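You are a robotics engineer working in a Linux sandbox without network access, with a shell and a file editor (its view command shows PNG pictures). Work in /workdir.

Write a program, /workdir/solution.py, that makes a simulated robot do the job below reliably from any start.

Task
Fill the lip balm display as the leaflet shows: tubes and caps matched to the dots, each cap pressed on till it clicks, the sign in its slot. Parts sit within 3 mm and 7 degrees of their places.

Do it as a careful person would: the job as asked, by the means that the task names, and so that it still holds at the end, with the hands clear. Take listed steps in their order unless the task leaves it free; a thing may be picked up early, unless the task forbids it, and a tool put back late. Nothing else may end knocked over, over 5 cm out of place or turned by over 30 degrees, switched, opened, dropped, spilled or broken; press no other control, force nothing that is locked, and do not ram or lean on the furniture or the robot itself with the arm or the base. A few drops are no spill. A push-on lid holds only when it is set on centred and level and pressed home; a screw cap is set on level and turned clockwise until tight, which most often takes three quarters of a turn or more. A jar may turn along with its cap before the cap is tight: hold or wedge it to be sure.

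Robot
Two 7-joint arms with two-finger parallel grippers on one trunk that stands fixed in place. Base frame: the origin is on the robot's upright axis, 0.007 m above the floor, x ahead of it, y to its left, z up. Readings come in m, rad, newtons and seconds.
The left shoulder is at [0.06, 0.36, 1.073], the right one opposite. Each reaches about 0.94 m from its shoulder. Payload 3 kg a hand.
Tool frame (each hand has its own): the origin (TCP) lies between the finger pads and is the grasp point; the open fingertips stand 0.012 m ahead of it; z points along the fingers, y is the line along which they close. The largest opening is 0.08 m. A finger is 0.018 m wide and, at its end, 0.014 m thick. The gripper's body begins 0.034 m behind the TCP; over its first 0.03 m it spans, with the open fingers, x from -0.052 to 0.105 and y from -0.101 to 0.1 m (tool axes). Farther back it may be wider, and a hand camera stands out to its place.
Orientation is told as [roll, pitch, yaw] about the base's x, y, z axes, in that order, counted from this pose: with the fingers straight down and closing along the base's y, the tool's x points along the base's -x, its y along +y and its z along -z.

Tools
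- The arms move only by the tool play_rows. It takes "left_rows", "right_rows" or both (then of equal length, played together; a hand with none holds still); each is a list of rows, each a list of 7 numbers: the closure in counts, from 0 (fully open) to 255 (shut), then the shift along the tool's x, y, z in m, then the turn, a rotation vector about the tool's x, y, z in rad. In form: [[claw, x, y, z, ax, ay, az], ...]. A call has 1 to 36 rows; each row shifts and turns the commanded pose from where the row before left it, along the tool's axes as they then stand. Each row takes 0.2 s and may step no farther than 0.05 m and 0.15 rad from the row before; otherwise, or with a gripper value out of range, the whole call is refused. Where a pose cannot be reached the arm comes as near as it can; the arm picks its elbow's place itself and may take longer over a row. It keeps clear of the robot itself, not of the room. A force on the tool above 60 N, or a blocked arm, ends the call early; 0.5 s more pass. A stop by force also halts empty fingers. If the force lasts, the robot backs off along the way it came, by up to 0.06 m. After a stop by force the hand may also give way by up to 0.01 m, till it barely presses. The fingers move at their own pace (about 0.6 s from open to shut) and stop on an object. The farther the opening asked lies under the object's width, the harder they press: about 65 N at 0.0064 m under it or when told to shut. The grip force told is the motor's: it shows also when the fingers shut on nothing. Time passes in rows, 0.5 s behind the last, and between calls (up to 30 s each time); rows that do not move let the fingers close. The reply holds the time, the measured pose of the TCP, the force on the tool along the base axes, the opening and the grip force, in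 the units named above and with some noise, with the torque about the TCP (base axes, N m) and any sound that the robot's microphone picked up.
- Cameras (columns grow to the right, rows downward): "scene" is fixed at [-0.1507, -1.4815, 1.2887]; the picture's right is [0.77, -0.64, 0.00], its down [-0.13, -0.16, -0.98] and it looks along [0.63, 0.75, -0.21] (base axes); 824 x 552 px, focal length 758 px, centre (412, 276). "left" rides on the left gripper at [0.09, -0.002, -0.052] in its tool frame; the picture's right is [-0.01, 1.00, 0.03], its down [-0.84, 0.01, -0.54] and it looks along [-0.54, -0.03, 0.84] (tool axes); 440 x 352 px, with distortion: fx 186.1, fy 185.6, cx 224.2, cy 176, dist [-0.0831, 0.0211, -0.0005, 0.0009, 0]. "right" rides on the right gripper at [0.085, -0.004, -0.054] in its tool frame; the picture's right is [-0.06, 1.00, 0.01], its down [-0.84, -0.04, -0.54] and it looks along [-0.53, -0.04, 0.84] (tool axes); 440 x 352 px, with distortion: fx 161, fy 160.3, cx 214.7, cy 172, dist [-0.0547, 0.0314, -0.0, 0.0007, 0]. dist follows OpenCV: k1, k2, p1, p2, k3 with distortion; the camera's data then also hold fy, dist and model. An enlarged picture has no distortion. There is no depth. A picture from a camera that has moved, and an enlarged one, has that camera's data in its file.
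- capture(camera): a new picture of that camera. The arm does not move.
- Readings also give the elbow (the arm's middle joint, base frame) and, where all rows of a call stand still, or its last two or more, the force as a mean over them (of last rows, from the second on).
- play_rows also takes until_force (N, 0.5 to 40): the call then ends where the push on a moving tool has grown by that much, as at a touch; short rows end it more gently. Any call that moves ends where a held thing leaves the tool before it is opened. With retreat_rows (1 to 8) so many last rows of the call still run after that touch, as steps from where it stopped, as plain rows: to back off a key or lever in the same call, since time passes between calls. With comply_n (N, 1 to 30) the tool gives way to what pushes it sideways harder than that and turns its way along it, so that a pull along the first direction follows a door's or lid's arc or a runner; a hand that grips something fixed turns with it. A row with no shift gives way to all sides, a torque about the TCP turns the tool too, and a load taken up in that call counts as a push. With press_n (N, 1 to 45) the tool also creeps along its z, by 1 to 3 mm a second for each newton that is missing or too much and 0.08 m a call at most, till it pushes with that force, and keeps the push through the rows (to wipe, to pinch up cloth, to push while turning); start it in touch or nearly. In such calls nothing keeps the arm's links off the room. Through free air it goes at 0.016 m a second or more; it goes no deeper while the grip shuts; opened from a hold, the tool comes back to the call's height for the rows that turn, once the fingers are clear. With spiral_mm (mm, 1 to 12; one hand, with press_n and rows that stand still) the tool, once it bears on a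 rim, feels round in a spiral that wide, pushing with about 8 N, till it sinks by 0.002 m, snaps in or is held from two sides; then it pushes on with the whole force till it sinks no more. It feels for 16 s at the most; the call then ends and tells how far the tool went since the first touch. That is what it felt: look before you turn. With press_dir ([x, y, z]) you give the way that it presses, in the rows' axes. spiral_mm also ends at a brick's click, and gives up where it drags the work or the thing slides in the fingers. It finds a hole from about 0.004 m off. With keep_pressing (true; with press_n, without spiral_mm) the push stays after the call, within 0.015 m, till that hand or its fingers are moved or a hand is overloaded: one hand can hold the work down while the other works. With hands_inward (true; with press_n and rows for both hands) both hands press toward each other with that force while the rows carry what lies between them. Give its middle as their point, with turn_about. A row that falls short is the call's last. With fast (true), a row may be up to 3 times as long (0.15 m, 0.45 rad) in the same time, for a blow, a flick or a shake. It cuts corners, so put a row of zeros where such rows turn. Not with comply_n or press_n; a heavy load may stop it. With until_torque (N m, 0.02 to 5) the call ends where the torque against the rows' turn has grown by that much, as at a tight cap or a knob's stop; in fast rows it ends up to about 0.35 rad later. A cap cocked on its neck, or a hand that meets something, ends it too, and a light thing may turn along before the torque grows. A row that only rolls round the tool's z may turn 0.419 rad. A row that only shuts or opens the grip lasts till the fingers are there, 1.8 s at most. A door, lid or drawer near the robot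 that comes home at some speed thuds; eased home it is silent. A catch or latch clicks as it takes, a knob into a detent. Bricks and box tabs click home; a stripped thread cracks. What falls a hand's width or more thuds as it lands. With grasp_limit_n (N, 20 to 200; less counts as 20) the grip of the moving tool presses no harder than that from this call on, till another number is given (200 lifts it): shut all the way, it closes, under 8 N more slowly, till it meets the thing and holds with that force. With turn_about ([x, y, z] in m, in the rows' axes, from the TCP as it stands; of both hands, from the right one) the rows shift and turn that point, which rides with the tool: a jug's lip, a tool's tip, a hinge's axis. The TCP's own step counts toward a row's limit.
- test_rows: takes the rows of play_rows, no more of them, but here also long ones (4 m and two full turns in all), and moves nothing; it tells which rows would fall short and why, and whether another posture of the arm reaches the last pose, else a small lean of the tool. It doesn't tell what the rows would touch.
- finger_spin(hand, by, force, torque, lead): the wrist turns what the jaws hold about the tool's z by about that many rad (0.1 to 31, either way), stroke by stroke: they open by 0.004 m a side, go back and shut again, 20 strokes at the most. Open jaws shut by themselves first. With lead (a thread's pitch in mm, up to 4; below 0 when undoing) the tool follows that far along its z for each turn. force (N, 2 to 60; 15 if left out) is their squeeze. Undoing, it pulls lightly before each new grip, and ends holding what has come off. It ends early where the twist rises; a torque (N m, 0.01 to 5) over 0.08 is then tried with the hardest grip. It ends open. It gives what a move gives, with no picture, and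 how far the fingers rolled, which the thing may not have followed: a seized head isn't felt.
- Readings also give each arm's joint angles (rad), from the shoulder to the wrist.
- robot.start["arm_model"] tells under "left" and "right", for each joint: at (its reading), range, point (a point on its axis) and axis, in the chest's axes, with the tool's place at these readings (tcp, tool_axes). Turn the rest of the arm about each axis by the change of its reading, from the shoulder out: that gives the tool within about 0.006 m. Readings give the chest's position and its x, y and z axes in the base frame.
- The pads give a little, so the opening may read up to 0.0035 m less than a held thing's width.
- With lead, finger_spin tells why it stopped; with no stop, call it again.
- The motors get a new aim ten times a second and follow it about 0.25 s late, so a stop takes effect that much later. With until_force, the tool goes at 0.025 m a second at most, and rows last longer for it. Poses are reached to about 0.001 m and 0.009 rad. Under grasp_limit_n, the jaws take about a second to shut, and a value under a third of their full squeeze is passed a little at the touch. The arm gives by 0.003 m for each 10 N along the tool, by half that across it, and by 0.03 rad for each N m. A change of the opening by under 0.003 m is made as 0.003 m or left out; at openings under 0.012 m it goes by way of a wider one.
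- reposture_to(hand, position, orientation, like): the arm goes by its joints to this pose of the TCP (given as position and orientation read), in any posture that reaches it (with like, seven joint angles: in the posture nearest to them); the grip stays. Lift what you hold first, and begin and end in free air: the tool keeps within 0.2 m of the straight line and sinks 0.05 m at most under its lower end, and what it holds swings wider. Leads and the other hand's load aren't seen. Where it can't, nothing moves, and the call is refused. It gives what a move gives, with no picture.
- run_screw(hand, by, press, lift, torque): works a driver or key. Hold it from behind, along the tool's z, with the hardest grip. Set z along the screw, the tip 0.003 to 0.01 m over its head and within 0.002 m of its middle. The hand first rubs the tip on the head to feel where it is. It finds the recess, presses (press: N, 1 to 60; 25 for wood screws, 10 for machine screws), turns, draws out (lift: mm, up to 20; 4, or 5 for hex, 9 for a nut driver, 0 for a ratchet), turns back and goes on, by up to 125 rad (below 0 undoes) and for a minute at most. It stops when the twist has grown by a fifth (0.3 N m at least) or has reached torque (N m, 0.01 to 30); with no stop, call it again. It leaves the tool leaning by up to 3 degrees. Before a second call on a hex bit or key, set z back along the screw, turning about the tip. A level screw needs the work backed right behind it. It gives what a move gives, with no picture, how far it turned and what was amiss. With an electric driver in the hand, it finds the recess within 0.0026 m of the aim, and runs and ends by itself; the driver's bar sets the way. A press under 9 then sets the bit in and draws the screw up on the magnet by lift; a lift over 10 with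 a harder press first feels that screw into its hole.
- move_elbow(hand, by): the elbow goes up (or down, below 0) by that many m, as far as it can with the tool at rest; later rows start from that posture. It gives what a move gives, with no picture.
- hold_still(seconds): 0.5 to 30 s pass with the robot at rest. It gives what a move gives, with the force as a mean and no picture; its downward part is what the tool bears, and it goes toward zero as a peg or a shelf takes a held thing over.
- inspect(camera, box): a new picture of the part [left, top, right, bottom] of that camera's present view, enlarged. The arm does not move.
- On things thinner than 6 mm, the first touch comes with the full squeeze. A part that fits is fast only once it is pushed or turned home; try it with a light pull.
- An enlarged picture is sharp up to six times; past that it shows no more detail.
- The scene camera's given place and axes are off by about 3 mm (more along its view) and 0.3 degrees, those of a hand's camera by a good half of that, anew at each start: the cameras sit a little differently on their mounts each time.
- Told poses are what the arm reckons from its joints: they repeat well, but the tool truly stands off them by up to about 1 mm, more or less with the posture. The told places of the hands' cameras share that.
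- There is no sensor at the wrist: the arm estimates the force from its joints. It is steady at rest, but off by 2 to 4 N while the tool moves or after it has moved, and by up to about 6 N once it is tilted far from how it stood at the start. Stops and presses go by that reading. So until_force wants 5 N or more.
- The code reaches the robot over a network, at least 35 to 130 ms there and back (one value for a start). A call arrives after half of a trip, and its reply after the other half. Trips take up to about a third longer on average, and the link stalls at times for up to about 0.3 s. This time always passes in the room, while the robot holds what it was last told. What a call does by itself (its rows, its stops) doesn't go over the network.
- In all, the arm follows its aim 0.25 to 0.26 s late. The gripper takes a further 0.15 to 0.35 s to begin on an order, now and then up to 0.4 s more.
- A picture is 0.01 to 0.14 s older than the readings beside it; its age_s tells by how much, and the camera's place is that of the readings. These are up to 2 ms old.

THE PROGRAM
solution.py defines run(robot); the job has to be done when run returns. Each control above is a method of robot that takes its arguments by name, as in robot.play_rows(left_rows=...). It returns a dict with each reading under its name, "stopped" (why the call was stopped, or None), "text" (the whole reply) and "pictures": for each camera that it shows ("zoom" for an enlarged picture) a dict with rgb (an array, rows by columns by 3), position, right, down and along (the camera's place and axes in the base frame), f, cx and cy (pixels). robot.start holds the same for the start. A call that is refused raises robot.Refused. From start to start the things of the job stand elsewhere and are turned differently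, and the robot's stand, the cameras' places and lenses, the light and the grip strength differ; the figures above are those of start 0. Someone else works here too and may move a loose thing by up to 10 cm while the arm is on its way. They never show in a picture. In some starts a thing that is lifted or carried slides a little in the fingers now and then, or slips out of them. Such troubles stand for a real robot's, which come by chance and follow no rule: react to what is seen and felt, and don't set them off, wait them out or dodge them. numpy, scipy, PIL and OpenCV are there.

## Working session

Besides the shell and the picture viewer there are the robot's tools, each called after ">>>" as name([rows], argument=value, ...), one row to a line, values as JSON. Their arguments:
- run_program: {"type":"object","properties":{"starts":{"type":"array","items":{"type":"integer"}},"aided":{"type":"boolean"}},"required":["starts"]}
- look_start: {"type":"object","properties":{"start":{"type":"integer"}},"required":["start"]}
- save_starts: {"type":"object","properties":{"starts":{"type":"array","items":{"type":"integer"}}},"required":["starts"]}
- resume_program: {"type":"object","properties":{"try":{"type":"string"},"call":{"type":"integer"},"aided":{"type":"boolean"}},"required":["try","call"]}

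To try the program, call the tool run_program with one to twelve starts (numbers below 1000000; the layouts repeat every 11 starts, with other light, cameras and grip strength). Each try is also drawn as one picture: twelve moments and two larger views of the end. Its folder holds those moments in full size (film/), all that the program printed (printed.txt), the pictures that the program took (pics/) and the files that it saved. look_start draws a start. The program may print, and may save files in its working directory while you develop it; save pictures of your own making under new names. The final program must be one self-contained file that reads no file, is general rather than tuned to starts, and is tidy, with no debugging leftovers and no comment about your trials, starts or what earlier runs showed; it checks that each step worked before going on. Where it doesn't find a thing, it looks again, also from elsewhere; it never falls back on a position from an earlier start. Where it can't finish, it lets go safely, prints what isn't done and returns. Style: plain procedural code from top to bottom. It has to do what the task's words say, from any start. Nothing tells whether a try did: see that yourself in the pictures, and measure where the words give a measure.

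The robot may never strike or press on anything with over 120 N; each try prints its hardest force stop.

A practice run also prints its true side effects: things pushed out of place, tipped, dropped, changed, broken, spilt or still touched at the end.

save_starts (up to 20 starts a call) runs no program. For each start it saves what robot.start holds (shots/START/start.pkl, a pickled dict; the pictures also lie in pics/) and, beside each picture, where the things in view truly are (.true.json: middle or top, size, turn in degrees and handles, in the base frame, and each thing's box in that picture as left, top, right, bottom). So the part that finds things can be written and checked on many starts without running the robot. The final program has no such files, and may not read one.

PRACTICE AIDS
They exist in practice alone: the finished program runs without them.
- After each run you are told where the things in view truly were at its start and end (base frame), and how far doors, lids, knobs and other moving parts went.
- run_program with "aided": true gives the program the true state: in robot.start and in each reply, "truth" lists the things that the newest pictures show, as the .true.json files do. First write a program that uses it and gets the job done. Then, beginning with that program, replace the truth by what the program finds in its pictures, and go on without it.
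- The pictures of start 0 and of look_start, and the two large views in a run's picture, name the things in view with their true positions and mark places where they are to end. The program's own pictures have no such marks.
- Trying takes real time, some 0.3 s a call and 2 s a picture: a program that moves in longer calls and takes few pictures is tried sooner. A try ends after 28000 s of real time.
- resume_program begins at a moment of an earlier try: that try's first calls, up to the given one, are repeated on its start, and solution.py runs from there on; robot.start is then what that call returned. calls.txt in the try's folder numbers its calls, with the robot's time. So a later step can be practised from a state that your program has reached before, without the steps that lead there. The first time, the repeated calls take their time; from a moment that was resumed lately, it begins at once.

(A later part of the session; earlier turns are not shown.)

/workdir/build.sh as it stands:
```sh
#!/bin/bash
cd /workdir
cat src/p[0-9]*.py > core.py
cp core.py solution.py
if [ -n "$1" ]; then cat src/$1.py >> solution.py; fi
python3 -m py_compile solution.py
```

```bash
cd /workdir && ./build.sh && wc solution.py && awk 'length>120' solution.py | wc -l && cat src/p1_head.py src/p2_world.py src/p3_motion.py
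```

```text
  2324  14562 114620 solution.py
0
"""Fill the lip balm display: back row tubes, their caps, front row tubes, their caps, then the sign.

Everything is found with the two hand cameras.  Known shapes are fitted to the edges in enlarged
pictures, grasps are chosen for reach and clearance, and each step is looked at or felt afterwards.
A step that goes wrong raises RuntimeError; the robot then lets go safely, looks again and repeats it.

A pose is a pair (position, axes).  A thing is named by a pair (kind, colour).
"""
from itertools import chain, combinations, product

import cv2
import numpy as np
from scipy.spatial.transform import Rotation

MM = 0.001
DEG = np.pi / 180
UP = np.array([0.0, 0.0, 1.0])
FINGERS_DOWN = np.diag([-1.0, 1.0, -1.0])

# Colours as (hue in degrees, half width of the hue band, saturation from, saturation to).
COLOURS = {
    "red": (354, 17, 0.48, 1.1), "orange": (28, 12, 0.56, 1.1), "yellow": (53, 12, 0.52, 1.1),
    "green": (142, 32, 0.27, 1.1), "blue": (213, 17, 0.36, 1.1), "purple": (260, 22, 0.27, 1.1),
    "pink": (330, 28, 0.20, 0.48), "stripe": (160, 32, 0.17, 1.1),
}
BACK_ROW = ("red", "orange", "yellow", "green")
FRONT_ROW = ("blue", "purple", "pink")
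SIGN, STAND = ("sign", "stripe"), ("stand", "wooden")
LEAFLET_STEPS = [[(kind, colour) for colour in row] for row in (BACK_ROW, FRONT_ROW) for kind in ("tube", "cap")]
LEAFLET_STEPS.append([SIGN])

# The kit's nominal shapes in mm.  All of them are multiplied by one scale, which is measured.
# Stand frame: x toward its back, y to the left, z up from the mat.
HOLES = {"red": (10, 66, 47), "orange": (10, 22, 47), "yellow": (10, -22, 47), "green": (10, -66, 47),
         "blue": (-34, 44, 32), "purple": (-34, 0, 32), "pink": (-34, -44, 32)}
HOLE_RADIUS, HOLE_DEPTH, DOT_RADIUS, DOT_AHEAD = 8.45, 20.0, 4.0, 16.3
STAND_BLOCKS = (((-60, -90, 0), (60, 90, 32)), ((-14, -90, 0), (32.6, 90, 47)), ((38.2, -79, 0), (57.8, 79, 59)))
SLOT_X, SLOT_TOP, SLOT_DEPTH, SLOT_HALF_WIDTH, SLOT_HALF_LENGTH = 48.0, 59.0, 18.0, 2.8, 71.0
TUBE_RADIUS, TUBE_BODY, TUBE_LENGTH, FOOT_CHAMFER, NECK_RADIUS, NECK_CHAMFER = 8.05, 50.0, 64.0, 1.0, 6.7, 1.4
CAP_RADIUS, CAP_LENGTH, CAP_CHAMFER, CAP_PROUD = 8.25, 19.5, 1.0, 2.0
SIGN_HALF_LENGTH, SIGN_HEIGHT, SIGN_STRIPE, SIGN_THICKNESS = 70.0, 88.0, 6.0, 2.0
RADIUS = {"tube": TUBE_RADIUS, "cap": CAP_RADIUS, "sign": SIGN_THICKNESS / 2}
LENGTH = {"tube": TUBE_LENGTH, "cap": CAP_LENGTH, "sign": SIGN_HEIGHT}
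COLOURED_LENGTH = {"tube": TUBE_BODY, "cap": CAP_LENGTH}

# The hand in the tool frame, in mm.  A finger's y counts from its pad's face.
PAD_HALF_WIDTH, PAD_BACK, PAD_FRONT, PAD_THICKNESS, PAD_MIDDLE = 8.7, -5.27, 10.27, 10.15, 3.4
FINGER_BOXES = (((-9, 0, -6), (9, 14.5, 12.2)), ((-10, 4, -15), (10, 21, -6)), ((-11, 8, -34), (11, 26.5, -15)))
BODY_BOXES = (((-15, -101, -46), (15, 101, -34)), ((-22, -103, -110), (22, 103, -46)),
              ((-50, -90, -230), (50, 90, -110)), ((-52, -16, -80), (-27, 16, -36)), ((20, -6, -88), (72, 6, -58)))

# Grasps: the pads' height on a standing and on a fallen part (nominal mm), and how much wider the fingers open.
GRASP_HEIGHTS = {"tube": (44, 49), "cap": (14, 21.5)}
FALLEN_HEIGHTS = {"tube": (44, 37, 29, 21, 13, 6), "cap": (14, 9)}
PICK_SPARE, RELEASE_SPARE, SIGN_OPENING, SIGN_PICK_OPENING = 8 * MM, 5 * MM, 22 * MM, 34 * MM
PINCH_HEIGHT, HANDOVER_COST = SIGN_HEIGHT - 16.0, 5.0

# Where the hands go (x, |y|, z) to search the work top, with the band of x that they look at from there
# and any turn and tilt in degrees, and the corners of the area in which things are looked for.
LOOKOUTS = (((0.63, 0.16, 1.02), (0.67, 0.92)), ((0.73, 0.28, 1.0), (0.67, 0.92)), ((0.54, 0.20, 1.03), (0.49, 0.76)),
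            ((0.77, 0.20, 1.0), (0.76, 0.96), 170, -15), ((0.64, 0.42, 1.04), (0.55, 0.95)))
WORK_AREA = (0.45, -0.62), (0.96, 0.62)

# How far an arm's two long links may be stretched (they span 0.719 m), and how far the wrist lies behind the tool.
REACH, WRIST = 0.712, 0.207

arms = {}
world = {}


# ---------------------------------------------------------------- geometry

def unit(vectors):
    return vectors / np.maximum(np.linalg.norm(vectors, axis=-1, keepdims=True), 1e-12)


def turn(rotation_vector):
    return Rotation.from_rotvec(rotation_vector).as_matrix()


def yawed(angle):
    cos, sin = np.cos(angle), np.sin(angle)
    return np.array([[cos, -sin, 0.0], [sin, cos, 0.0], [0.0, 0.0, 1.0]])


def yaw_of(axes):
    return np.arctan2(axes[1, 0], axes[0, 0])


def wrap(angle):
    return (angle + np.pi) % (2 * np.pi) - np.pi


def angle_between(a, b):
    return np.arctan2(np.linalg.norm(np.cross(a, b)), a @ b)


def rotation_between(a, b):
    """The shortest turn that takes direction a to direction b; a half turn goes about x."""
    return turn(unit(np.cross(a, b) + (1e-10, 0, 0)) * angle_between(a, b))


def direction(slant, heading):
    """The direction that leans from upright by slant, toward heading."""
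    return np.array([np.sin(slant) * np.cos(heading), np.sin(slant) * np.sin(heading), np.cos(slant)])


def axes_along(axis):
    """Axes that have this direction as their z, and a level y."""
    return rotation_between(UP, axis) @ yawed(np.arctan2(axis[1], axis[0]))


def is_upright(pose):
    return pose[1][2, 2] > np.cos(10 * DEG)


def tool_axes(yaw, tilt=0.0):
    """Fingers down and closing level, then tilted about the closing line; above zero lowers the camera."""
    return yawed(yaw) @ turn([0.0, -tilt, 0.0]) @ FINGERS_DOWN


def size(nominal_mm):
    return np.asarray(nominal_mm, float) * MM * world["scale"]


def placed(pose, nominal_mm):
    """A point of a thing, given in the thing's own nominal millimetres, in the base frame."""
    return pose[0] + size(nominal_mm) @ pose[1].T


def shifted(pose, by):
    return pose[0] + by, pose[1]


def drawn_back(tool, distance):
    return shifted(tool, -distance * tool[1][:, 2])


def turned_about(pose, point, rotation_vector):
    change = turn(rotation_vector)
    return point + change @ (pose[0] - point), change @ pose[1]


def in_frame(frame, pose):
    return frame[1].T @ (pose[0] - frame[0]), frame[1].T @ pose[1]


def from_frame(frame, pose):
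    return frame[0] + frame[1] @ pose[0], frame[1] @ pose[1]


def tool_holding(pose, in_hand):
    """Where the tool is when the thing that it holds is at this pose."""
    axes = pose[1] @ in_hand[1].T
    return pose[0] - axes @ in_hand[0], axes


def corners(low, high):
    return np.array(list(product(*zip(low, high))), float)


def gaps_to(boxes, points):
    """Each point's distance from the nearest of these boxes."""
    outside = np.maximum(np.maximum(boxes[:, 0] - points[:, None], points[:, None] - boxes[:, 1]), 0)
    return np.sqrt(np.sum(outside ** 2, axis=2).min(axis=1))


def lowest_corner(boxes, normal):
    return np.min(boxes * normal, axis=1).sum(axis=1).min()


def middle_of(thing, pose):
    return placed(pose, (0, 0, LENGTH[thing[0]] / 2))


def lowest(part, pose):
    """The height of a tube's or a cap's lowest point."""
    along, across = abs(pose[1][2, 2]), np.linalg.norm(pose[1][:2, 2])
    return middle_of(part, pose)[2] - size(LENGTH[part[0]] / 2 * along + RADIUS[part[0]] * across)


def named(thing):
    return thing[0] if thing in (SIGN, STAND) else f"{thing[1]} {thing[0]}"


# ---------------------------------------------------------------- what stands where
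# world["loose"] holds the poses of the things that lie about, world["done"] names those in their places.

def seat_of(thing):
    """A thing's pose in the finished display."""
    if thing == SIGN:
        point = (SLOT_X, 0, SLOT_TOP - SLOT_DEPTH)
    else:
        point = np.add(HOLES[thing[1]], (0, 0, TUBE_BODY * (thing[0] == "cap") - HOLE_DEPTH))
    return placed(world["stand"], point), world["stand"][1]


def held_pose(arm):
    return from_frame(arm["at"], arm["in_hand"])


def known_poses():
    poses = {**world["loose"], **{thing: seat_of(thing) for thing in world["done"]}}
    for arm in arms.values():
        if arm["held"]:
            poses[arm["held"]] = held_pose(arm)
    return poses


def bounds_of(thing):
    """The corners of a thing's bounding box in its own nominal millimetres."""
    if thing == STAND:
        return corners(STAND_BLOCKS[0][0], (*STAND_BLOCKS[0][1][:2], SLOT_TOP))
    radius = RADIUS[thing[0]]
    half = SIGN_HALF_LENGTH if thing == SIGN else radius
    return corners((-radius, -half, 0), (radius, half, LENGTH[thing[0]]))


def solids(*left_out):
    """The known things as beads (x, y, z, radius) for the round ones and boxes (pose, low, high) for the rest."""
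    beads, boxes = [np.zeros((0, 4))], []
    if world["stand"] and STAND not in left_out:
        boxes += [(world["stand"], size(low), size(high)) for low, high in STAND_BLOCKS]
    for thing, pose in known_poses().items():
        if thing == SIGN and thing not in left_out:
            boxes.append((pose, *size(bounds_of(SIGN)[[0, -1]])))
        elif thing not in left_out:
            levels = np.linspace(5.5, LENGTH[thing[0]] - 5.5, int(LENGTH[thing[0]] / 6))
            centres = placed(pose, levels[:, None] * UP)
            beads.append(np.c_[centres, np.full(len(levels), size(RADIUS[thing[0]]))])
    return np.concatenate(beads), boxes


def box_spots(pose, low, high, spacing, radius=0.0):
    """Rows of (x, y, z, radius) that cover a box's faces."""
    steps = (np.linspace(*each) for each in zip(low, high, ((high - low) / spacing).astype(int) + 2))
    points = np.stack(np.meshgrid(*steps), axis=-1).reshape(-1, 3)
    points = pose[0] + points[np.any((points == low) | (points == high), axis=1)] @ pose[1].T
    return np.c_[points, np.full(len(points), radius)]


def obstacles(near, *left_out):
    """The known things around a point as rows of (x, y, z, radius)."""
    beads, boxes = solids(*left_out)
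    spots = np.concatenate([beads] + [box_spots(*box, (0.006, 0.006, 0.01)) for box in boxes])
    return spots[(np.linalg.norm(spots[:, :2] - near[:2], axis=1) < 0.19) & (spots[:, 2] > world["mat"] + MM)]


def hand_boxes(width):
    """The fingers (the first six) and the hand's body as boxes (low, high) in the tool frame."""
    finger = np.multiply(FINGER_BOXES, MM) + [0, width / 2, 0]
    return np.concatenate([finger, np.sort(finger * [1, -1, 1], axis=1), np.multiply(BODY_BOXES, MM)])


def boxes_with_camera(arm, width):
    camera = arm["camera_place"] + (0.004, 0, -0.005)
    return np.concatenate([hand_boxes(width), [[camera - 0.015, camera + 0.015]]])


def hidden_test(*left_out):
    """A function that tells which points a view cannot see for the hands and the other known things."""
    beads, boxes = solids(*left_out)

    def hidden(view, points):
        sight, to_beads = points - view["eye"], beads[:, :3] - view["eye"]
        distance = np.linalg.norm(sight, axis=1, keepdims=True)
        along = sight / distance @ to_beads.T
        near = np.sum(to_beads ** 2, axis=1) - along ** 2 < (beads[:, 3] + 0.5 * MM) ** 2
        poses, lows, highs = zip(*boxes, *view["hands"])
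        origins, axes = (np.array(each) for each in zip(*poses))
        starts, ways = (view["eye"] - origins)[:, None] @ axes, sight @ axes + 1e-9
        a, b = (np.array(lows)[:, None] - starts) / ways, (np.array(highs)[:, None] - starts) / ways
        enters, leaves = np.minimum(a, b).max(axis=2), np.maximum(a, b).min(axis=2)
        return (np.any(near & (along > 0) & (along < distance + 4 * MM), axis=1)
                | np.any((enters < leaves) & (leaves > 0) & (enters < 0.995), axis=0))

    return hidden


def support_height(points):
    """The height of the mat or the stand under each point."""
    local = (points - world["stand"][0]) @ world["stand"][1]
    height = np.zeros(len(points))
    for low, high in size(STAND_BLOCKS):
        height[np.all((local[:, :2] > low[:2]) & (local[:, :2] < high[:2]), axis=1)] = high[2]
    return world["mat"] + height


# ---------------------------------------------------------------- moving the arms
# An arm's "aim" is its commanded pose, "at" its measured one.  "held" names the thing in its fingers,
# and "in_hand" is that thing's pose in the tool frame.

def note(reply):
    for name, arm in arms.items():
        axes = Rotation.from_euler("xyz", reply[name + "_orientation"]).as_matrix() @ FINGERS_DOWN
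        arm["at"] = np.array(reply[name + "_position"], float), axes
        arm["width"], arm["force"] = reply[name + "_width"], np.array(reply[name + "_ft_force"], float)
        arm["joints"] = np.array(reply[name + "_joint angles"], float)
    world["clicks"] += "snap" in reply["text"] or "click" in reply["text"]


def start_arms(robot):
    start = robot.start
    for name, side in (("left", 1), ("right", -1)):
        shoulder = np.add(start["chest position"], start["arm_model"][name]["point"][0])
        arms[name] = {"name": name, "side": side, "shoulder": shoulder, "claw": 0, "held": None,
                      "white": np.ones(3), "camera_shift": np.zeros(3)}
    note(start)
    for name, arm in arms.items():
        picture = start["pictures"][name]
        arm["aim"], arm["first_joints"] = arm["at"], arm["joints"]
        arm["camera_place"], arm["camera_axes"] = in_frame(arm["at"], camera_pose(picture))
        arm["lens"] = np.array([[picture["f"], 0, picture["cx"]],
                                [0, picture.get("fy", picture["f"]), picture["cy"]], [0, 0, 1]], float)
        arm["distortion"] = np.array(picture.get("dist", [0] * 5), float)
        arm["picture_size"] = np.array(picture["rgb"].shape[1::-1])


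def other_arm(arm):
    return arms["left" if arm["name"] == "right" else "right"]


def innermost_first():
    """The arms in the order in which they can leave without being in each other's way."""
    return sorted(arms.values(), key=lambda arm: arm["side"] * arm["at"][0][1])


def play(robot, arm, poses, step=0.046, still=0, **options):
    """Move through the poses in rows no longer than step.  Returns why the arm stopped early, or None."""
    rows, here = [], arm["aim"]
    for pose in poses:
        shift, turning = pose[0] - here[0], Rotation.from_matrix(here[1].T @ pose[1]).as_rotvec()
        count = int(max(np.linalg.norm(shift) / step, np.linalg.norm(turning) / 0.14)) + 1
        for i in range(count):
            axes = here[1] @ turn(turning * i / count)
            rows.append([arm["claw"], *(shift @ axes / count).tolist(), *(turning / count).tolist()])
        here = pose
    rows += [[arm["claw"], 0, 0, 0, 0, 0, 0]] * still
    arm["aim"] = here
    for first in range(0, len(rows), 36):
        reply = robot.play_rows(**{arm["name"] + "_rows": rows[first:first + 36]}, **options)
        note(reply)
        if reply["stopped"]:
            break
    if reply["stopped"] or np.linalg.norm(arm["force"]) < 7:
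        if np.linalg.norm(arm["at"][0] - here[0]) > 0.6 * MM:
            arm["aim"] = arm["at"][0], here[1]
        if Rotation.from_matrix(here[1].T @ arm["at"][1]).magnitude() > 0.025:
            arm["aim"] = arm["at"]
    if arm["held"] and (arm["width"] < 0.3 * size(RADIUS[arm["held"][0]]) or "left the tool" in reply["text"]):
        lost, arm["held"] = arm["held"], None
        raise RuntimeError(f"the {named(lost)} is no longer between the fingers")
    return reply["stopped"]


def move(robot, arm, poses, step=0.046):
    """A move through free air, which ends at rest on the last pose."""
    for _ in range(3):
        stopped = play(robot, arm, poses, step, still=2)
        if stopped:
            raise RuntimeError(f"the {arm['name']} arm was stopped: {stopped}")
        miss = np.linalg.norm(arm["at"][0] - poses[-1][0])
        if miss < 1.5 * MM:
            return
        poses = poses[-1:]
    if miss > 5 * MM:
        raise RuntimeError(f"the {arm['name']} arm fell {miss / MM:.0f} mm short")


def lower_till_touch(robot, arm, distance, force):
    """Go straight down by at most this distance.  Returns whether something was touched."""
    return bool(play(robot, arm, [shifted(arm["aim"], -distance * UP)], 0.004, until_force=force))


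def rise(robot, arm, distance):
    move(robot, arm, [shifted(arm["aim"], distance * UP)], 0.02)


def wrist_turn(arm, pose):
    """The tool's turn about its own axis as the middle of the wrist's range and the angle from there."""
    outward = pose[0] - arm["shoulder"]
    middle = np.arctan2(outward[1], outward[0]) - arm["side"] * 45 * DEG
    level = rotation_between(pose[1][:, 2], -UP) @ pose[1] @ FINGERS_DOWN
    return middle, wrap(yaw_of(level) - middle)


def stretch(arm, point, pointing):
    """How far the arm's two long links must reach for this place of the tool."""
    wrist = point - WRIST * pointing - arm["shoulder"]
    along = wrist @ pointing
    return np.hypot(np.sqrt(max(wrist @ wrist - along ** 2, 0)) - 0.088, along)


def raised_to(arm, pose, height):
    """The pose lifted to this height, and drawn toward the shoulder if it would be out of reach there."""
    pose = shifted(pose, max(height - pose[0][2], 0) * UP)
    for _ in range(25):
        if stretch(arm, pose[0], pose[1][:, 2]) > REACH:
            pose = shifted(pose, 0.003 * unit((arm["shoulder"] - pose[0]) * (1, 1, 0)))
    return pose


def lifted_clear(arm, pose):
    """The pose lifted so far that the hand and its load pass over whatever stands near it."""
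    thing = arm["held"]
    if thing in (None, SIGN):
        hanging = np.linalg.norm(arm["in_hand"][0]) if thing else 0.045
        return raised_to(arm, pose, world["mat"] + (0.15 if thing or SIGN in world["done"] else 0.12) + hanging)
    hand = [box_spots(pose, *box, 0.04)[:, :3] for box in boxes_with_camera(arm, arm["width"])]
    points = np.concatenate(hand + [placed(from_frame(pose, arm["in_hand"]), bounds_of(thing))])
    spots = obstacles(pose[0], thing)
    near = np.linalg.norm(points[:, None, :2] - spots[:, :2], axis=2) < 0.04
    tallest = np.max(near * (spots[:, 2] + spots[:, 3]), axis=1, initial=world["mat"] + size(TUBE_LENGTH))
    return raised_to(arm, pose, pose[0][2] + np.max(tallest - points[:, 2]) + 0.014)


def travel(robot, arm, pose):
    """Go up till clear and across to above the pose, turning the wrist the way that it can."""
    step = 0.025 if arm["held"] else 0.045
    start, end = lifted_clear(arm, arm["aim"]), lifted_clear(arm, pose)
    first, last = sum(wrist_turn(arm, start)), sum(wrist_turn(arm, end))
    turning = abs(last - first) + angle_between(start[1][:, 2], end[1][:, 2])
    count = int(max(np.linalg.norm(end[0] - start[0]) / step, turning / 0.135)) + 1
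    path = [raised_to(arm, arm["aim"], min(arm["aim"][0][2] + 0.04, start[0][2])), start, start]
    for share in np.arange(1, count) / count:
        pointing = unit(start[1][:, 2] + share * (end[1][:, 2] - start[1][:, 2]))
        axes = rotation_between(-UP, pointing) @ tool_axes(first + share * (last - first))
        path.append(lifted_clear(arm, (start[0] + share * (end[0] - start[0]), axes)))
    move(robot, arm, path + [end], step + MM)


def is_wound_up(arm):
    """Whether the shoulder's and the upper arm's turning joints have drifted against each other."""
    return np.abs(arm["joints"][[0, 2]]).max() > 1.2


def park(robot, arm):
    """Take the hand out to its side, and bring a wound-up arm back to an easy posture there."""
    place = np.array([0.60, arm["side"] * 0.43, 1.04])
    if np.linalg.norm(arm["at"][0] - place) > 0.01:
        travel(robot, arm, (place, tool_axes(0)))
    if is_wound_up(arm):
        note(robot.reposture_to(hand=arm["name"], position=place.tolist(), orientation=[0, 0, 0],
                                like=arm["first_joints"].tolist()))
        arm["aim"] = arm["at"]


def claw_for(width):
    return int(np.clip(round(255 * (1 - width / 0.08)), 0, 255))


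def make_ready(robot, arm, width):
    """Clear the way for this arm, whose fingers will go to this opening on its next move."""
    park(robot, other_arm(arm))
    if is_wound_up(arm):
        park(robot, arm)
    arm["claw"] = claw_for(width)


def set_fingers(robot, arm, width, **options):
    """Open or shut the fingers where the hand stands and wait till they are there."""
    arm["claw"] = claw_for(width)
    for _ in range(6):
        before = arm["width"]
        play(robot, arm, [], still=3, **options)
        if abs(arm["width"] - width) < 1.5 * MM or abs(arm["width"] - before) < 0.3 * MM:
            break
```

```bash
cd /workdir && cat src/p5_find.py
```

```text
# ---------------------------------------------------------------- finding things

def guess_stand(view):
    """Find the pattern of the seven dots.  Returns the stand's pose and its apparent scale, or None."""
    spots = {colour: size(np.subtract(hole, (DOT_AHEAD, 0, 0))) for colour, hole in HOLES.items()}
    wanted = {colour: complex(*spot[:2]) for colour, spot in spots.items()}
    seen = {}
    for colour, spot in spots.items():
        seen[colour] = []
        for blob in blobs(view, colour, 4):
            point = on_level(view, blob.mean(axis=0), world["mat"] + spot[2])
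            if 0.1 < len(blob) / (np.pi * (size(DOT_RADIUS) * pixels_per_metre(view, point)) ** 2) < 2.5:
                seen[colour].append(complex(*point[:2]))
    best, best_score = None, 3.0
    for one, two in combinations(HOLES, 2):
        for a, b in product(seen[one], seen[two]):
            factor = (b - a) / (wanted[two] - wanted[one])
            origin = a - factor * wanted[one]
            if 0.8 < abs(factor) < 1.25:
                misses = [min([abs(point - origin - factor * wanted[colour]) for point in seen[colour]], default=1)
                          for colour in HOLES]
                score = np.sum(np.exp(-(np.array(misses) / 0.005) ** 2))
                if score > best_score:
                    pose = np.array([origin.real, origin.imag, world["mat"]]), yawed(np.angle(factor))
                    best, best_score = (pose, abs(factor)), score
    return best


def measure_kit(views):
    """Measure the mat's height, the kit's scale and the cameras' offset from each other by the stand."""
    guesses = [(view, guess_stand(view)) for view in views]
    guesses = [(view, *guess) for view, guess in guesses if guess]
    if len({view["arm"]["name"] for view, _, _ in guesses}) < 2:
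        return False
    sights = [unit(placed(pose, (0, 0, 40)) - view["eye"]) for view, pose, _ in guesses]
    across = [np.eye(3) - np.outer(sight, sight) for sight in sights]
    middle = np.linalg.solve(sum(across), sum(each @ view["eye"] for each, (view, _, _) in zip(across, guesses)))
    view, pose, factor = guesses[0]
    scale = world["scale"] * factor * (view["eye"][2] - middle[2]) / (view["eye"] - placed(pose, (0, 0, 40)))[2]
    pose = middle - 40 * MM * scale * UP, pose[1]

    def outline(numbers, seen_by):
        offset = numbers[5:] * seen_by["arm"]["side"]
        axes = yawed(numbers[3]) @ pose[1] * (1 + numbers[4]) * scale / world["scale"]
        return stand_outline((pose[0] + numbers[:3] + offset, axes))

    spread = [0.005] * 3 + [0.05, 0.03] + [1.2 * MM] * 3
    numbers, share, _ = fit_outline([view for view, _, _ in guesses], outline, spread, 0.004, hidden_test(STAND))
    if share < 0.6:
        return False
    world["stand"] = pose[0] + numbers[:3], yawed(numbers[3]) @ pose[1]
    world["mat"], world["scale"], world["offset"] = world["stand"][0][2], scale * (1 + numbers[4]), numbers[5:]
    reconcile(views)
    return True


def reconcile(views):
    """Shift the two cameras' pictures from the lookouts so that they agree on where the stand is."""
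    for view in views:
        view["eye"] = view["eye"] - view["arm"]["side"] * world["offset"]
    return views


def follow_stand(views):
    """Measure the stand's pose anew, wherever it now is.  Returns how far it has gone, or None if it isn't seen."""
    before = world["stand"]
    last = np.r_[before[0][:2], world["mat"]], before[1]
    nearby = [shifted(last, (x * MM, y * MM, 0)) for y, x in product((0, -7, 7), (0, 7, -7, 14, 21))]
    for guess in chain(nearby[:1], (guess[0] for guess in map(guess_stand, views) if guess), nearby[1:]):
        world["stand"] = guess
        pose, share = fit_pose(views, STAND, guess, (0.004, 0.004, MM), (0, 0, 0.04), 0.004)
        if share > 0.6:
            world["stand"] = pose
            return np.abs(placed(pose, bounds_of(STAND)) - placed(before, bounds_of(STAND))).max()
    world["stand"] = before
    return None


def colour_scores(views, thing, feet, axes, hidden=None):
    """For each guess at a round part: how much of its colour lies inside and around it, and how much is in sight."""
    radius, length = size(RADIUS[thing[0]]), size(COLOURED_LENGTH[thing[0]])
    inner = [(u, v, 0) for u in (-0.65, 0, 0.65) for v in (-0.8, -0.4, 0, 0.4, 0.8)]
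    outer = [(u, v, 0) for u in (-1.45, 1.45) for v in (-0.6, 0, 0.6)]
    outer += [(u, v, v) for u in (-0.5, 0, 0.5) for v in (-1, 1)]
    u, v, beyond = np.array(inner + outer).T
    inside, outside, in_sight = np.zeros((3, len(feet)))
    for view in views if len(feet) else ():
        centres = feet + axes * length / 2
        sight = unit(centres - view["eye"])
        sideways = unit(np.cross(axes, sight))
        end_on = np.abs(np.sum(axes * sight, axis=1, keepdims=True))
        extent = length / 2 * np.sqrt(1 - end_on ** 2) + radius * end_on * np.sqrt(np.maximum(1 - u ** 2, 0))
        points = (centres[:, None] + (radius * u)[:, None] * sideways[:, None]
                  + (v * extent + 0.45 * radius * beyond)[..., None] * np.cross(sight, sideways)[:, None])
        pixels = project(view, points)
        match = sample(np.float32(colour_mask(view, thing[1])), pixels)
        shown = in_picture(view, pixels)
        if hidden and shown.any():
            shown[shown] = ~hidden(view, (points - radius * sight[:, None])[shown])
        weight = shown[:, :len(inner)].mean(axis=1)
        inside += (match * shown)[:, :len(inner)].mean(axis=1)
        outside += (match * shown)[:, len(inner):].mean(axis=1) * weight
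        in_sight += weight
    return inside / (in_sight + 0.15), outside / (in_sight + 0.15), in_sight


def sightings(views, thing):
    """The middles of the patches that have a part's colour and about its size, as (view, pixel)."""
    found = []
    for view in views:
        for blob in blobs(view, thing[1]):
            point = on_level(view, blob.mean(axis=0), world["mat"] + 0.02)
            if 0.3 < len(blob) / (size(RADIUS[thing[0]]) * pixels_per_metre(view, point)) ** 2 < 40:
                found.append((view, blob.mean(axis=0)))
    return found


def with_room(thing, guesses):
    """Those guesses that are within reach and do not put the part inside another one."""
    middles = guesses[:, :3] + guesses[:, 3:] * size(COLOURED_LENGTH[thing[0]]) / 2
    room = np.linalg.norm(middles[:, None] - solids(thing)[0][:, :3], axis=2).min(axis=1, initial=1.0)
    within = np.all((middles[:, :2] > WORK_AREA[0]) & (middles[:, :2] < WORK_AREA[1]), axis=1)
    return guesses[within & (room > 1.5 * size(RADIUS[thing[0]]))]


def resting_guesses(thing, seen):
    """Where a part could stand or lie on something level, or sit in the display: rows of (foot, axis)."""
    radius, length = size(RADIUS[thing[0]]), size(COLOURED_LENGTH[thing[0]])
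    level_axes = np.array([direction(90 * DEG, heading) for heading in np.arange(0, 180, 15) * DEG])
    guesses = [np.zeros((0, 6))]
    for (view, pixel), level in product(seen, world["mat"] + size([0] + [high[2] for _, high in STAND_BLOCKS[:2]])):
        middles = np.array([on_level(view, pixel, level + share * length) for share in np.linspace(0.1, 0.9, 9)])
        feet = np.c_[middles[:, :2], np.full(len(middles), level)]
        guesses.append(np.c_[feet, np.tile(UP, (len(feet), 1))][np.abs(support_height(feet) - level) < MM])
        middle = on_level(view, pixel, level + radius)
        if abs(support_height(middle[None])[0] - level) < MM:
            guesses.append(np.c_[middle - level_axes * length / 2, level_axes])
    seats = [np.r_[seat_of((thing[0], colour))[0], UP] for colour in HOLES
             if (("tube", colour) in world["done"]) == (thing[0] == "cap") and (thing[0], colour) not in world["done"]]
    return np.vstack([with_room(thing, np.concatenate(guesses)), *seats])


def leaning_guesses(thing, seen):
    """Guesses in all directions about the points where most lines of sight to the part's colour cross."""
    half = size(COLOURED_LENGTH[thing[0]]) / 2
    points = np.array([on_level(*each, world["mat"] + height) for each in seen for height in np.arange(0, 0.11, 0.003)])
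    points = with_room(thing, np.c_[points, np.zeros_like(points)])[:, :3]
    misses = [np.cross(points - view["eye"], unit(rays(view, pixel))) for view, pixel in seen]
    votes = np.exp(-np.sum(np.square(misses), axis=2) / 0.005 ** 2).sum(axis=0)
    axes = np.array([direction(slant, heading) for slant in np.arange(0, 91, 15) * DEG
                     for heading in np.linspace(0, 2 * np.pi, int(24 * np.sin(slant)) + 1, endpoint=False)])
    guesses = [np.zeros((0, 6))]
    while len(guesses) < 10 and votes.any():
        middle = points[votes.argmax()]
        votes[np.linalg.norm(points - middle, axis=1) < 0.012] = 0
        guesses += [np.c_[middle - axes * half * share, axes] for share in (0.8, 1.0, 1.2)]
    return np.concatenate(guesses)


def fit_resting(views, thing, pose, search, height_known=True):
    """Refine the pose of a thing that is at rest."""
    shift = search, search, MM if height_known else search
    if thing == SIGN:
        turning = (0.004 if height_known else 0.1), 0.1, 0.08
        return fit_pose(views, SIGN, pose, shift, turning, search, (0, 0, SIGN_HEIGHT))
    turning, steepness = 0.0, abs(pose[1][2, 2])
    if steepness < 0.999:
        pose = pose[0], axes_along(pose[1][:, 2])
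        turning = 0.15, 0.01 if height_known and steepness < 0.03 else 0.15, 0
    return fit_pose(views, thing, pose, shift, turning, search, (0, 0, LENGTH[thing[0]] / 2))


def end_for_end(thing, pose):
    """A part turned over, so that its coloured body stays where it is."""
    return turned_about(pose, placed(pose, (0, 0, COLOURED_LENGTH[thing[0]] / 2)), np.pi * pose[1][:, 0])


def mouth_evidence(views, cap, pose):
    """Above zero if a cap's mouth, which is darker than its rim, is at the end where the pose has it."""
    circle = np.array([direction(90 * DEG, angle) for angle in np.arange(0, 360, 15) * DEG])
    hidden, evidence = hidden_test(cap), 0.0
    for view in views:
        facing = unit(view["eye"] - middle_of(cap, pose)) @ pose[1][:, 2]
        rings = placed(pose, np.multiply.outer((7.0, 4.5, 3.0, 1.5), circle) + CAP_LENGTH * UP * (facing > 0))
        pixels = project(view, rings)
        if abs(facing) > 0.25 and in_picture(view, pixels).all() and not hidden(view, rings[0]).any():
            values = sample(view["hsv"], pixels)[..., 2]
            brightness = np.percentile(values[1:], 15) / max(np.median(values[0]), 1)
            evidence += facing * abs(facing) * np.clip(brightness - 0.78, -0.15, 0.15)
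    return evidence


def best_guess(views, thing, guesses, last_seen, height_known):
    """Fit the likeliest guesses at a part.  Returns the best one's rating, pose and share of outline found."""
    inside, around, _ = colour_scores(views, thing, guesses[:, :3], guesses[:, 3:])
    guesses = guesses[np.argsort(around - inside - 0.2 * (guesses[:, 5] == 1))[:80]]
    bonus = 0.12 * (guesses[:, 5] == 1)
    if last_seen:
        guesses, bonus = np.vstack([guesses, np.r_[last_seen[0], last_seen[1][:, 2]]]), np.r_[bonus, 0.2]
    inside, around, in_sight = colour_scores(views, thing, guesses[:, :3], guesses[:, 3:], hidden_test(thing))
    scores = inside - around + bonus - 0.15 * np.clip(2 - in_sight, 0, 2)
    found, tried = [(0.0, None, 0.0)], []
    for i in np.argsort(-scores):
        if scores[i] < max(0.3, scores.max() - 0.12) or len(tried) == 3:
            break
        if all(np.linalg.norm(guesses[i, :3] - each) > 0.006 for each in tried):
            tried.append(guesses[i, :3])
            starts = [(guesses[i, :3], rotation_between(UP, guesses[i, 3:]))]
            if thing[0] == "tube" and not (height_known and is_upright(starts[0])):
                starts.append(end_for_end(thing, starts[0]))
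            for start in starts:
                pose, share = fit_resting(views, thing, start, 0.004, height_known)
                if lowest(thing, pose) > world["mat"] - 0.011:
                    found.append((share + scores[i], pose, share))
    return max(found, key=lambda each: each[0])


def polish_tube(views, tube, pose):
    """Fit a tube again from around a pose, since its long sides hold a fit even where its ends are off."""
    if is_upright(pose):
        starts = [shifted(pose, (x, y, 0)) for x, y in product((0, -0.007, 0.007), repeat=2)]
    else:
        starts = [shifted(each, along * pose[1][:, 2])
                  for each in (pose, end_for_end(tube, pose)) for along in (0, -0.005, 0.005)]
    pose, share = max((fit_resting(views, tube, start, 0.004) for start in starts), key=lambda each: each[1])
    if not is_upright(pose):
        for start in (pose, end_for_end(tube, pose)):
            free = fit_resting(views, tube, fit_resting(views, tube, start, 0.004, False)[0], 0.003, False)
            if free[1] > share + 0.06:
                pose, share = free
    return pose, share


def find_part(views, thing, last_seen):
    """The likeliest pose of a part, and the share of its outline that was found there."""
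    seen = sightings(views, thing)
    rating, pose, share = best_guess(views, thing, resting_guesses(thing, seen), last_seen, True)
    if seen and (share < 0.65 or not is_upright(pose)):
        leaning = best_guess(views, thing, leaning_guesses(thing, seen), None, False)
        if leaning[0] > rating and leaning[2] > share + 0.08:
            _, pose, share = leaning
        if pose and thing[0] == "tube":
            pose, share = polish_tube(views, thing, pose)
    if pose and thing[0] == "cap" and mouth_evidence(views, thing, pose) < 0:
        pose = end_for_end(thing, pose)
    return pose, share


def fit_in_slot(views):
    """Fit the sign in its slot, where it may lean either way or sit too high."""
    seat, pivot = seat_of(SIGN), (0, 0, SLOT_DEPTH / 2)
    views, fits = [view for view in views if shows_face(view, seat)], [(None, 0.0)]
    for lean, lift in product((0, -4, 4), (0, 0.009)):
        start = shifted(turned_about(seat, placed(seat, pivot), lean * DEG * seat[1][:, 1]), lift * UP)
        if presence(views, SIGN, start) != 0:
            fits.append(fit_pose(views, SIGN, start, (0, 0.002, 0.008), (0.05, 0.05, 0.005), 0.008, pivot))
    return max(fits, key=lambda each: each[1])


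def sign_guesses(views, slants):
    """Poses that put the sign's stripe on a long green patch, with the sign at these slants and an edge on the mat."""
    guesses, half, level = [], size(SIGN_HALF_LENGTH), size(SIGN_HEIGHT - SIGN_STRIPE / 2)
    for view in views:
        for blob, slant in product(blobs(view, "stripe", 15), np.multiply(slants, DEG)):
            points = on_level(view, blob, world["mat"] + max(level * np.cos(slant), -4 * MM))
            middle = points.mean(axis=0)
            along = np.linalg.svd(points - middle, full_matrices=False)[2][0]
            along *= np.sign(along[1])
            spread, axes = (points - middle) @ along, yawed(np.arctan2(-along[0], along[1])) @ turn([0, slant, 0])
            if 0.9 < np.ptp(spread) / half < 2.4:
                guesses += [(middle + offset * along - level * axes[:, 2], axes)
                            for offset in (spread.min() + half, spread.max() - half)]
    return guesses


def fit_face(views, pose, search, height_known):
    """Fit the sign in those views that show its face."""
    return fit_resting([view for view in views if shows_face(view, pose)], SIGN, pose, search, height_known)


def has_pale_face(views, pose):
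    """Whether some picture shows most of the sign's face at this pose, and shows it pale."""
    face = placed(pose, list(product([0], range(-60, 61, 10), range(5, 76, 10))))
    for view in views:
        pixels = project(view, face)
        if np.mean(in_picture(view, pixels) & (sample(view["hsv"], pixels[None])[0, :, 1] < 0.2)) > 0.6:
            return True
    return False


def find_sign(views, last_seen):
    """Find the sign by its long green stripe: in its slot, standing on the mat, or else fallen over."""
    found = [fit_in_slot(views)] + [fit_face(views, guess, 0.005, True) for guess in sign_guesses(views, [0])]
    if max(share for _, share in found) < 0.8:
        guesses = sign_guesses(views, np.outer((-1, 1), (5, 20, 35, 50, 65, 76, 84, 90, 98, 110)).ravel())
        guesses = sorted((guess for guess in guesses if has_pale_face(views, guess)),
                         key=lambda guess: -(presence(views, SIGN, guess) or 0))
        for guess in guesses[:16] + [last_seen] * bool(last_seen):
            pose, share = fit_face(views, fit_face(views, guess, 0.012, False)[0], 0.005, False)
            if presence(views, SIGN, pose) and has_pale_face(views, pose):
                # A pose that is free in all directions fits more easily, so it counts for less.
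                found.append((pose, 0.85 * share))
    return max((each for each in found if each[1] > 0.45), key=lambda each: each[1], default=(None, 0.0))


def presence(views, thing, pose):
    """How clearly a thing's colour shows where it should be, or None if that place is out of sight."""
    if thing[0] == "tube":
        # Seen from its end, a tube hides behind its white neck.
        views = [view for view in views if unit(view["eye"] - pose[0]) @ pose[1][:, 2] < 0.92]
    if thing != SIGN:
        # Blur washes out the colour of a part that is only a few pixels wide.
        views = [view for view in views if size(RADIUS[thing[0]]) * pixels_per_metre(view, pose[0]) > 5]
        inside, _, in_sight = colour_scores(views, thing, pose[0][None], pose[1][None, :, 2], hidden_test(thing))
        return inside[0] if in_sight[0] > 0.6 else None
    stripe = placed(pose, np.linspace((0, -66, 85), (0, 66, 85), 20))
    matches = []
    for view in views:
        if not shows_face(view, pose) or size(SIGN_STRIPE) * pixels_per_metre(view, stripe[10]) < 5:
            continue
        pixels = project(view, stripe)
        nearby = cv2.dilate(colour_map(view, "stripe"), np.ones((7, 7), np.uint8))
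        matches.extend(sample(nearby, pixels[None])[0][in_picture(view, pixels) & ~hidden_test(SIGN)(view, stripe)])
    return np.mean(matches) if len(matches) > 12 else None


def review(views, near):
    """Check that the loose things in sight are still there, and refine those near a point."""
    gone = []
    for thing, pose in list(world["loose"].items()):
        score = presence(views, thing, pose)
        if score is None or score > 0.12 and np.linalg.norm(pose[0] - near) > 0.15:
            continue
        refined, share = fit_resting(views, thing, pose, 0.003)
        if share > 0.6:
            world["loose"][thing] = refined
        elif score <= 0.12 and world["missed"].count(thing) < 2:
            gone.append(thing)
    if gone:
        world["missed"] += gone
        raise RuntimeError("no longer seen where it was: " + ", ".join(map(named, gone)))


def fit_pads(view, start):
    """How far, along the camera's axes, the hand's pads are seen from their places, and the share that fits."""
    def outline(numbers, _):
        return pad_outline(shifted(view["tool"], view["axes"] @ (start + numbers)), view["arm"]["width"])

    numbers, share, _ = fit_outline([view], outline, (MM, MM, 3 * MM), 0.006,
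                                    lambda _, points: np.zeros(len(points), bool))
    return start + numbers, share


def calibrate_camera(robot, arm):
    """Correct the camera's given place by where it sees the hand's own pads."""
    arm["claw"], fits = 0, []
    for x, y in ((0.55, 0.17), (0.58, 0.22), (0.52, 0.20)):
        travel(robot, arm, (np.array([x, arm["side"] * y, 0.95]), tool_axes(0, -30 * DEG)))
        view = look(robot, arm, np.concatenate([stroke[0] for stroke in pad_outline(arm["at"], arm["width"])]))
        fits += [fit_pads(view, np.multiply(start, MM)) for start in product((0, -2, 2), (0,), (0, -4, 4))]
        shift, share = max(fits, key=lambda each: each[1])
        if share > 0.7:
            arm["camera_shift"] = -arm["camera_axes"] @ shift
            return


def overview(robot, arm, place, band, spin=0, tilt=0):
    """Three pictures side by side of a band of the work top."""
    if not arm["held"]:
        arm["claw"] = 0
    travel(robot, arm, (np.multiply(place, (1, arm["side"], 1)), tool_axes(-arm["side"] * spin * DEG, tilt * DEG)))
    views = []
    for aside in (0.0, -0.22, 0.22):
        y = arm["at"][0][1] + aside
        frame = np.array([(band[0], y, 0), (band[1], y, 0.09), (band[1], y - 0.13, 0.03), (band[1], y + 0.13, 0.03)])
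        views.append(look(robot, arm, frame + world["mat"] * UP, 0.005))
        if world["stand"] is None and aside == 0:
            balance_white(views[0])
    return reconcile(views)


def views_of_stand(robot, views):
    """If one of these views shows the stand, a picture of it from either side."""
    pose, pair = next((guess[0] for guess in map(guess_stand, views) if guess), None), []
    if pose:
        aside = np.clip(pose[0][1], -0.15, 0.15)
        for arm in sorted(arms.values(), key=lambda each: -each["side"] * aside):
            travel(robot, arm, (np.multiply(LOOKOUTS[0][0], (1, arm["side"], 1)) + (0, aside, 0), tool_axes(0)))
            pair.append(look_at(robot, arm, [(STAND, pose)], 0.03))
    return pair


def is_in_place(thing, pose):
    """Whether a thing at this pose is in its place in the display.  The sign may lean, a cap may want pressing."""
    off = middle_of(thing, pose) - middle_of(thing, seat_of(thing))
    aside, above = np.multiply({"tube": (2.8, 2.5), "cap": (2.8, 5), "sign": (6, 2.5)}[thing[0]], MM)
    return np.linalg.norm(off[:2]) < aside and abs(off[2]) < above and angle_between(pose[1][:, 2], UP) < 7 * DEG


def find_things(views, last_seen):
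    """Find each thing that is neither in its place nor in a hand.  Returns the least sure one's share."""
    for thing in list(world["done"]):
        score = presence(views, thing, seat_of(thing))
        if score is not None and score < 0.12:
            world["done"].discard(thing)
            world["clicked"].discard(thing)
    world["loose"], shares = {}, {}
    wanted = [SIGN] + [(kind, colour) for kind in ("tube", "cap") for colour in HOLES]
    wanted = [thing for thing in wanted if thing not in known_poses()]
    # The second round knows what hides what.
    for thing in wanted + wanted:
        world["loose"].pop(thing, None)
        last = last_seen.get(thing)
        pose, shares[thing] = find_sign(views, last) if thing == SIGN else find_part(views, thing, last)
        if shares[thing] > 0.38:
            world["loose"][thing] = pose
    return min(shares.values(), default=1.0)


def find_clutter(views):
    """The points just over the mat, near the low parts, at which all views show the wood of some holder."""
    points = np.array(list(product(*map(np.arange, *WORK_AREA, (0.003, 0.003)), [world["mat"] + 0.007])))
    near = np.zeros(len(points), bool)
    for thing, pose in world["loose"].items():
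        if thing[0] == "cap" or not is_upright(pose):
            around = size(LENGTH[thing[0]] / 2 + (120 if thing == SIGN else 28))
            near |= np.linalg.norm((points - middle_of(thing, pose))[:, :2], axis=1) < around
    points, hidden, (beads, boxes) = points[near], hidden_test(), solids()
    points = points[np.all(np.linalg.norm(points[:, None] - beads[:, :3], axis=2) > beads[:, 3] + 0.004, axis=1)]
    for pose, *box in boxes:
        points = points[gaps_to(np.array([box]), (points - pose[0]) @ pose[1]) > 0.004]
    shown, tinted = np.zeros((2, len(points)))
    for view in views if len(points) else ():
        pixels = project(view, points)
        in_sight = in_picture(view, pixels) & ~hidden(view, points)
        hue, saturation, _ = sample(view["hsv"], pixels[None])[0].T
        shown += in_sight
        tinted += in_sight & (saturation > 0.17) & (np.abs(hue - 35) < 25)
    return points[(tinted >= 2) & (tinted > 0.8 * shown)]


def survey(robot):
    """Find the stand and all the loose things, looking from more places while one is missing or in doubt."""
    views, last_seen = [], world["loose"]
    world["views"] = views
    for number, lookout in enumerate(LOOKOUTS):
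        for arm in innermost_first():
            views += overview(robot, arm, *lookout)
        if number and world["stand"] is None and not measure_kit(views):
            views += views_of_stand(robot, views)
            measure_kit(views)
        if number and world["stand"] and follow_stand(views) is not None and find_things(views, last_seen) > 0.57:
            break
    if world["stand"] is None:
        raise RuntimeError("the stand was not found")
    for thing, pose in list(world["loose"].items()):
        if is_in_place(thing, pose):
            del world["loose"][thing]
            world["done"].add(thing)
    things = {**world["loose"], STAND: world["stand"]}
    world["far"] = max(world["far"], *(placed(pose, bounds_of(thing))[:, 0].max() for thing, pose in things.items()))
    world["clutter"], world["surveyed"] = np.vstack([find_clutter(views), *world["bumps"]]), True
```

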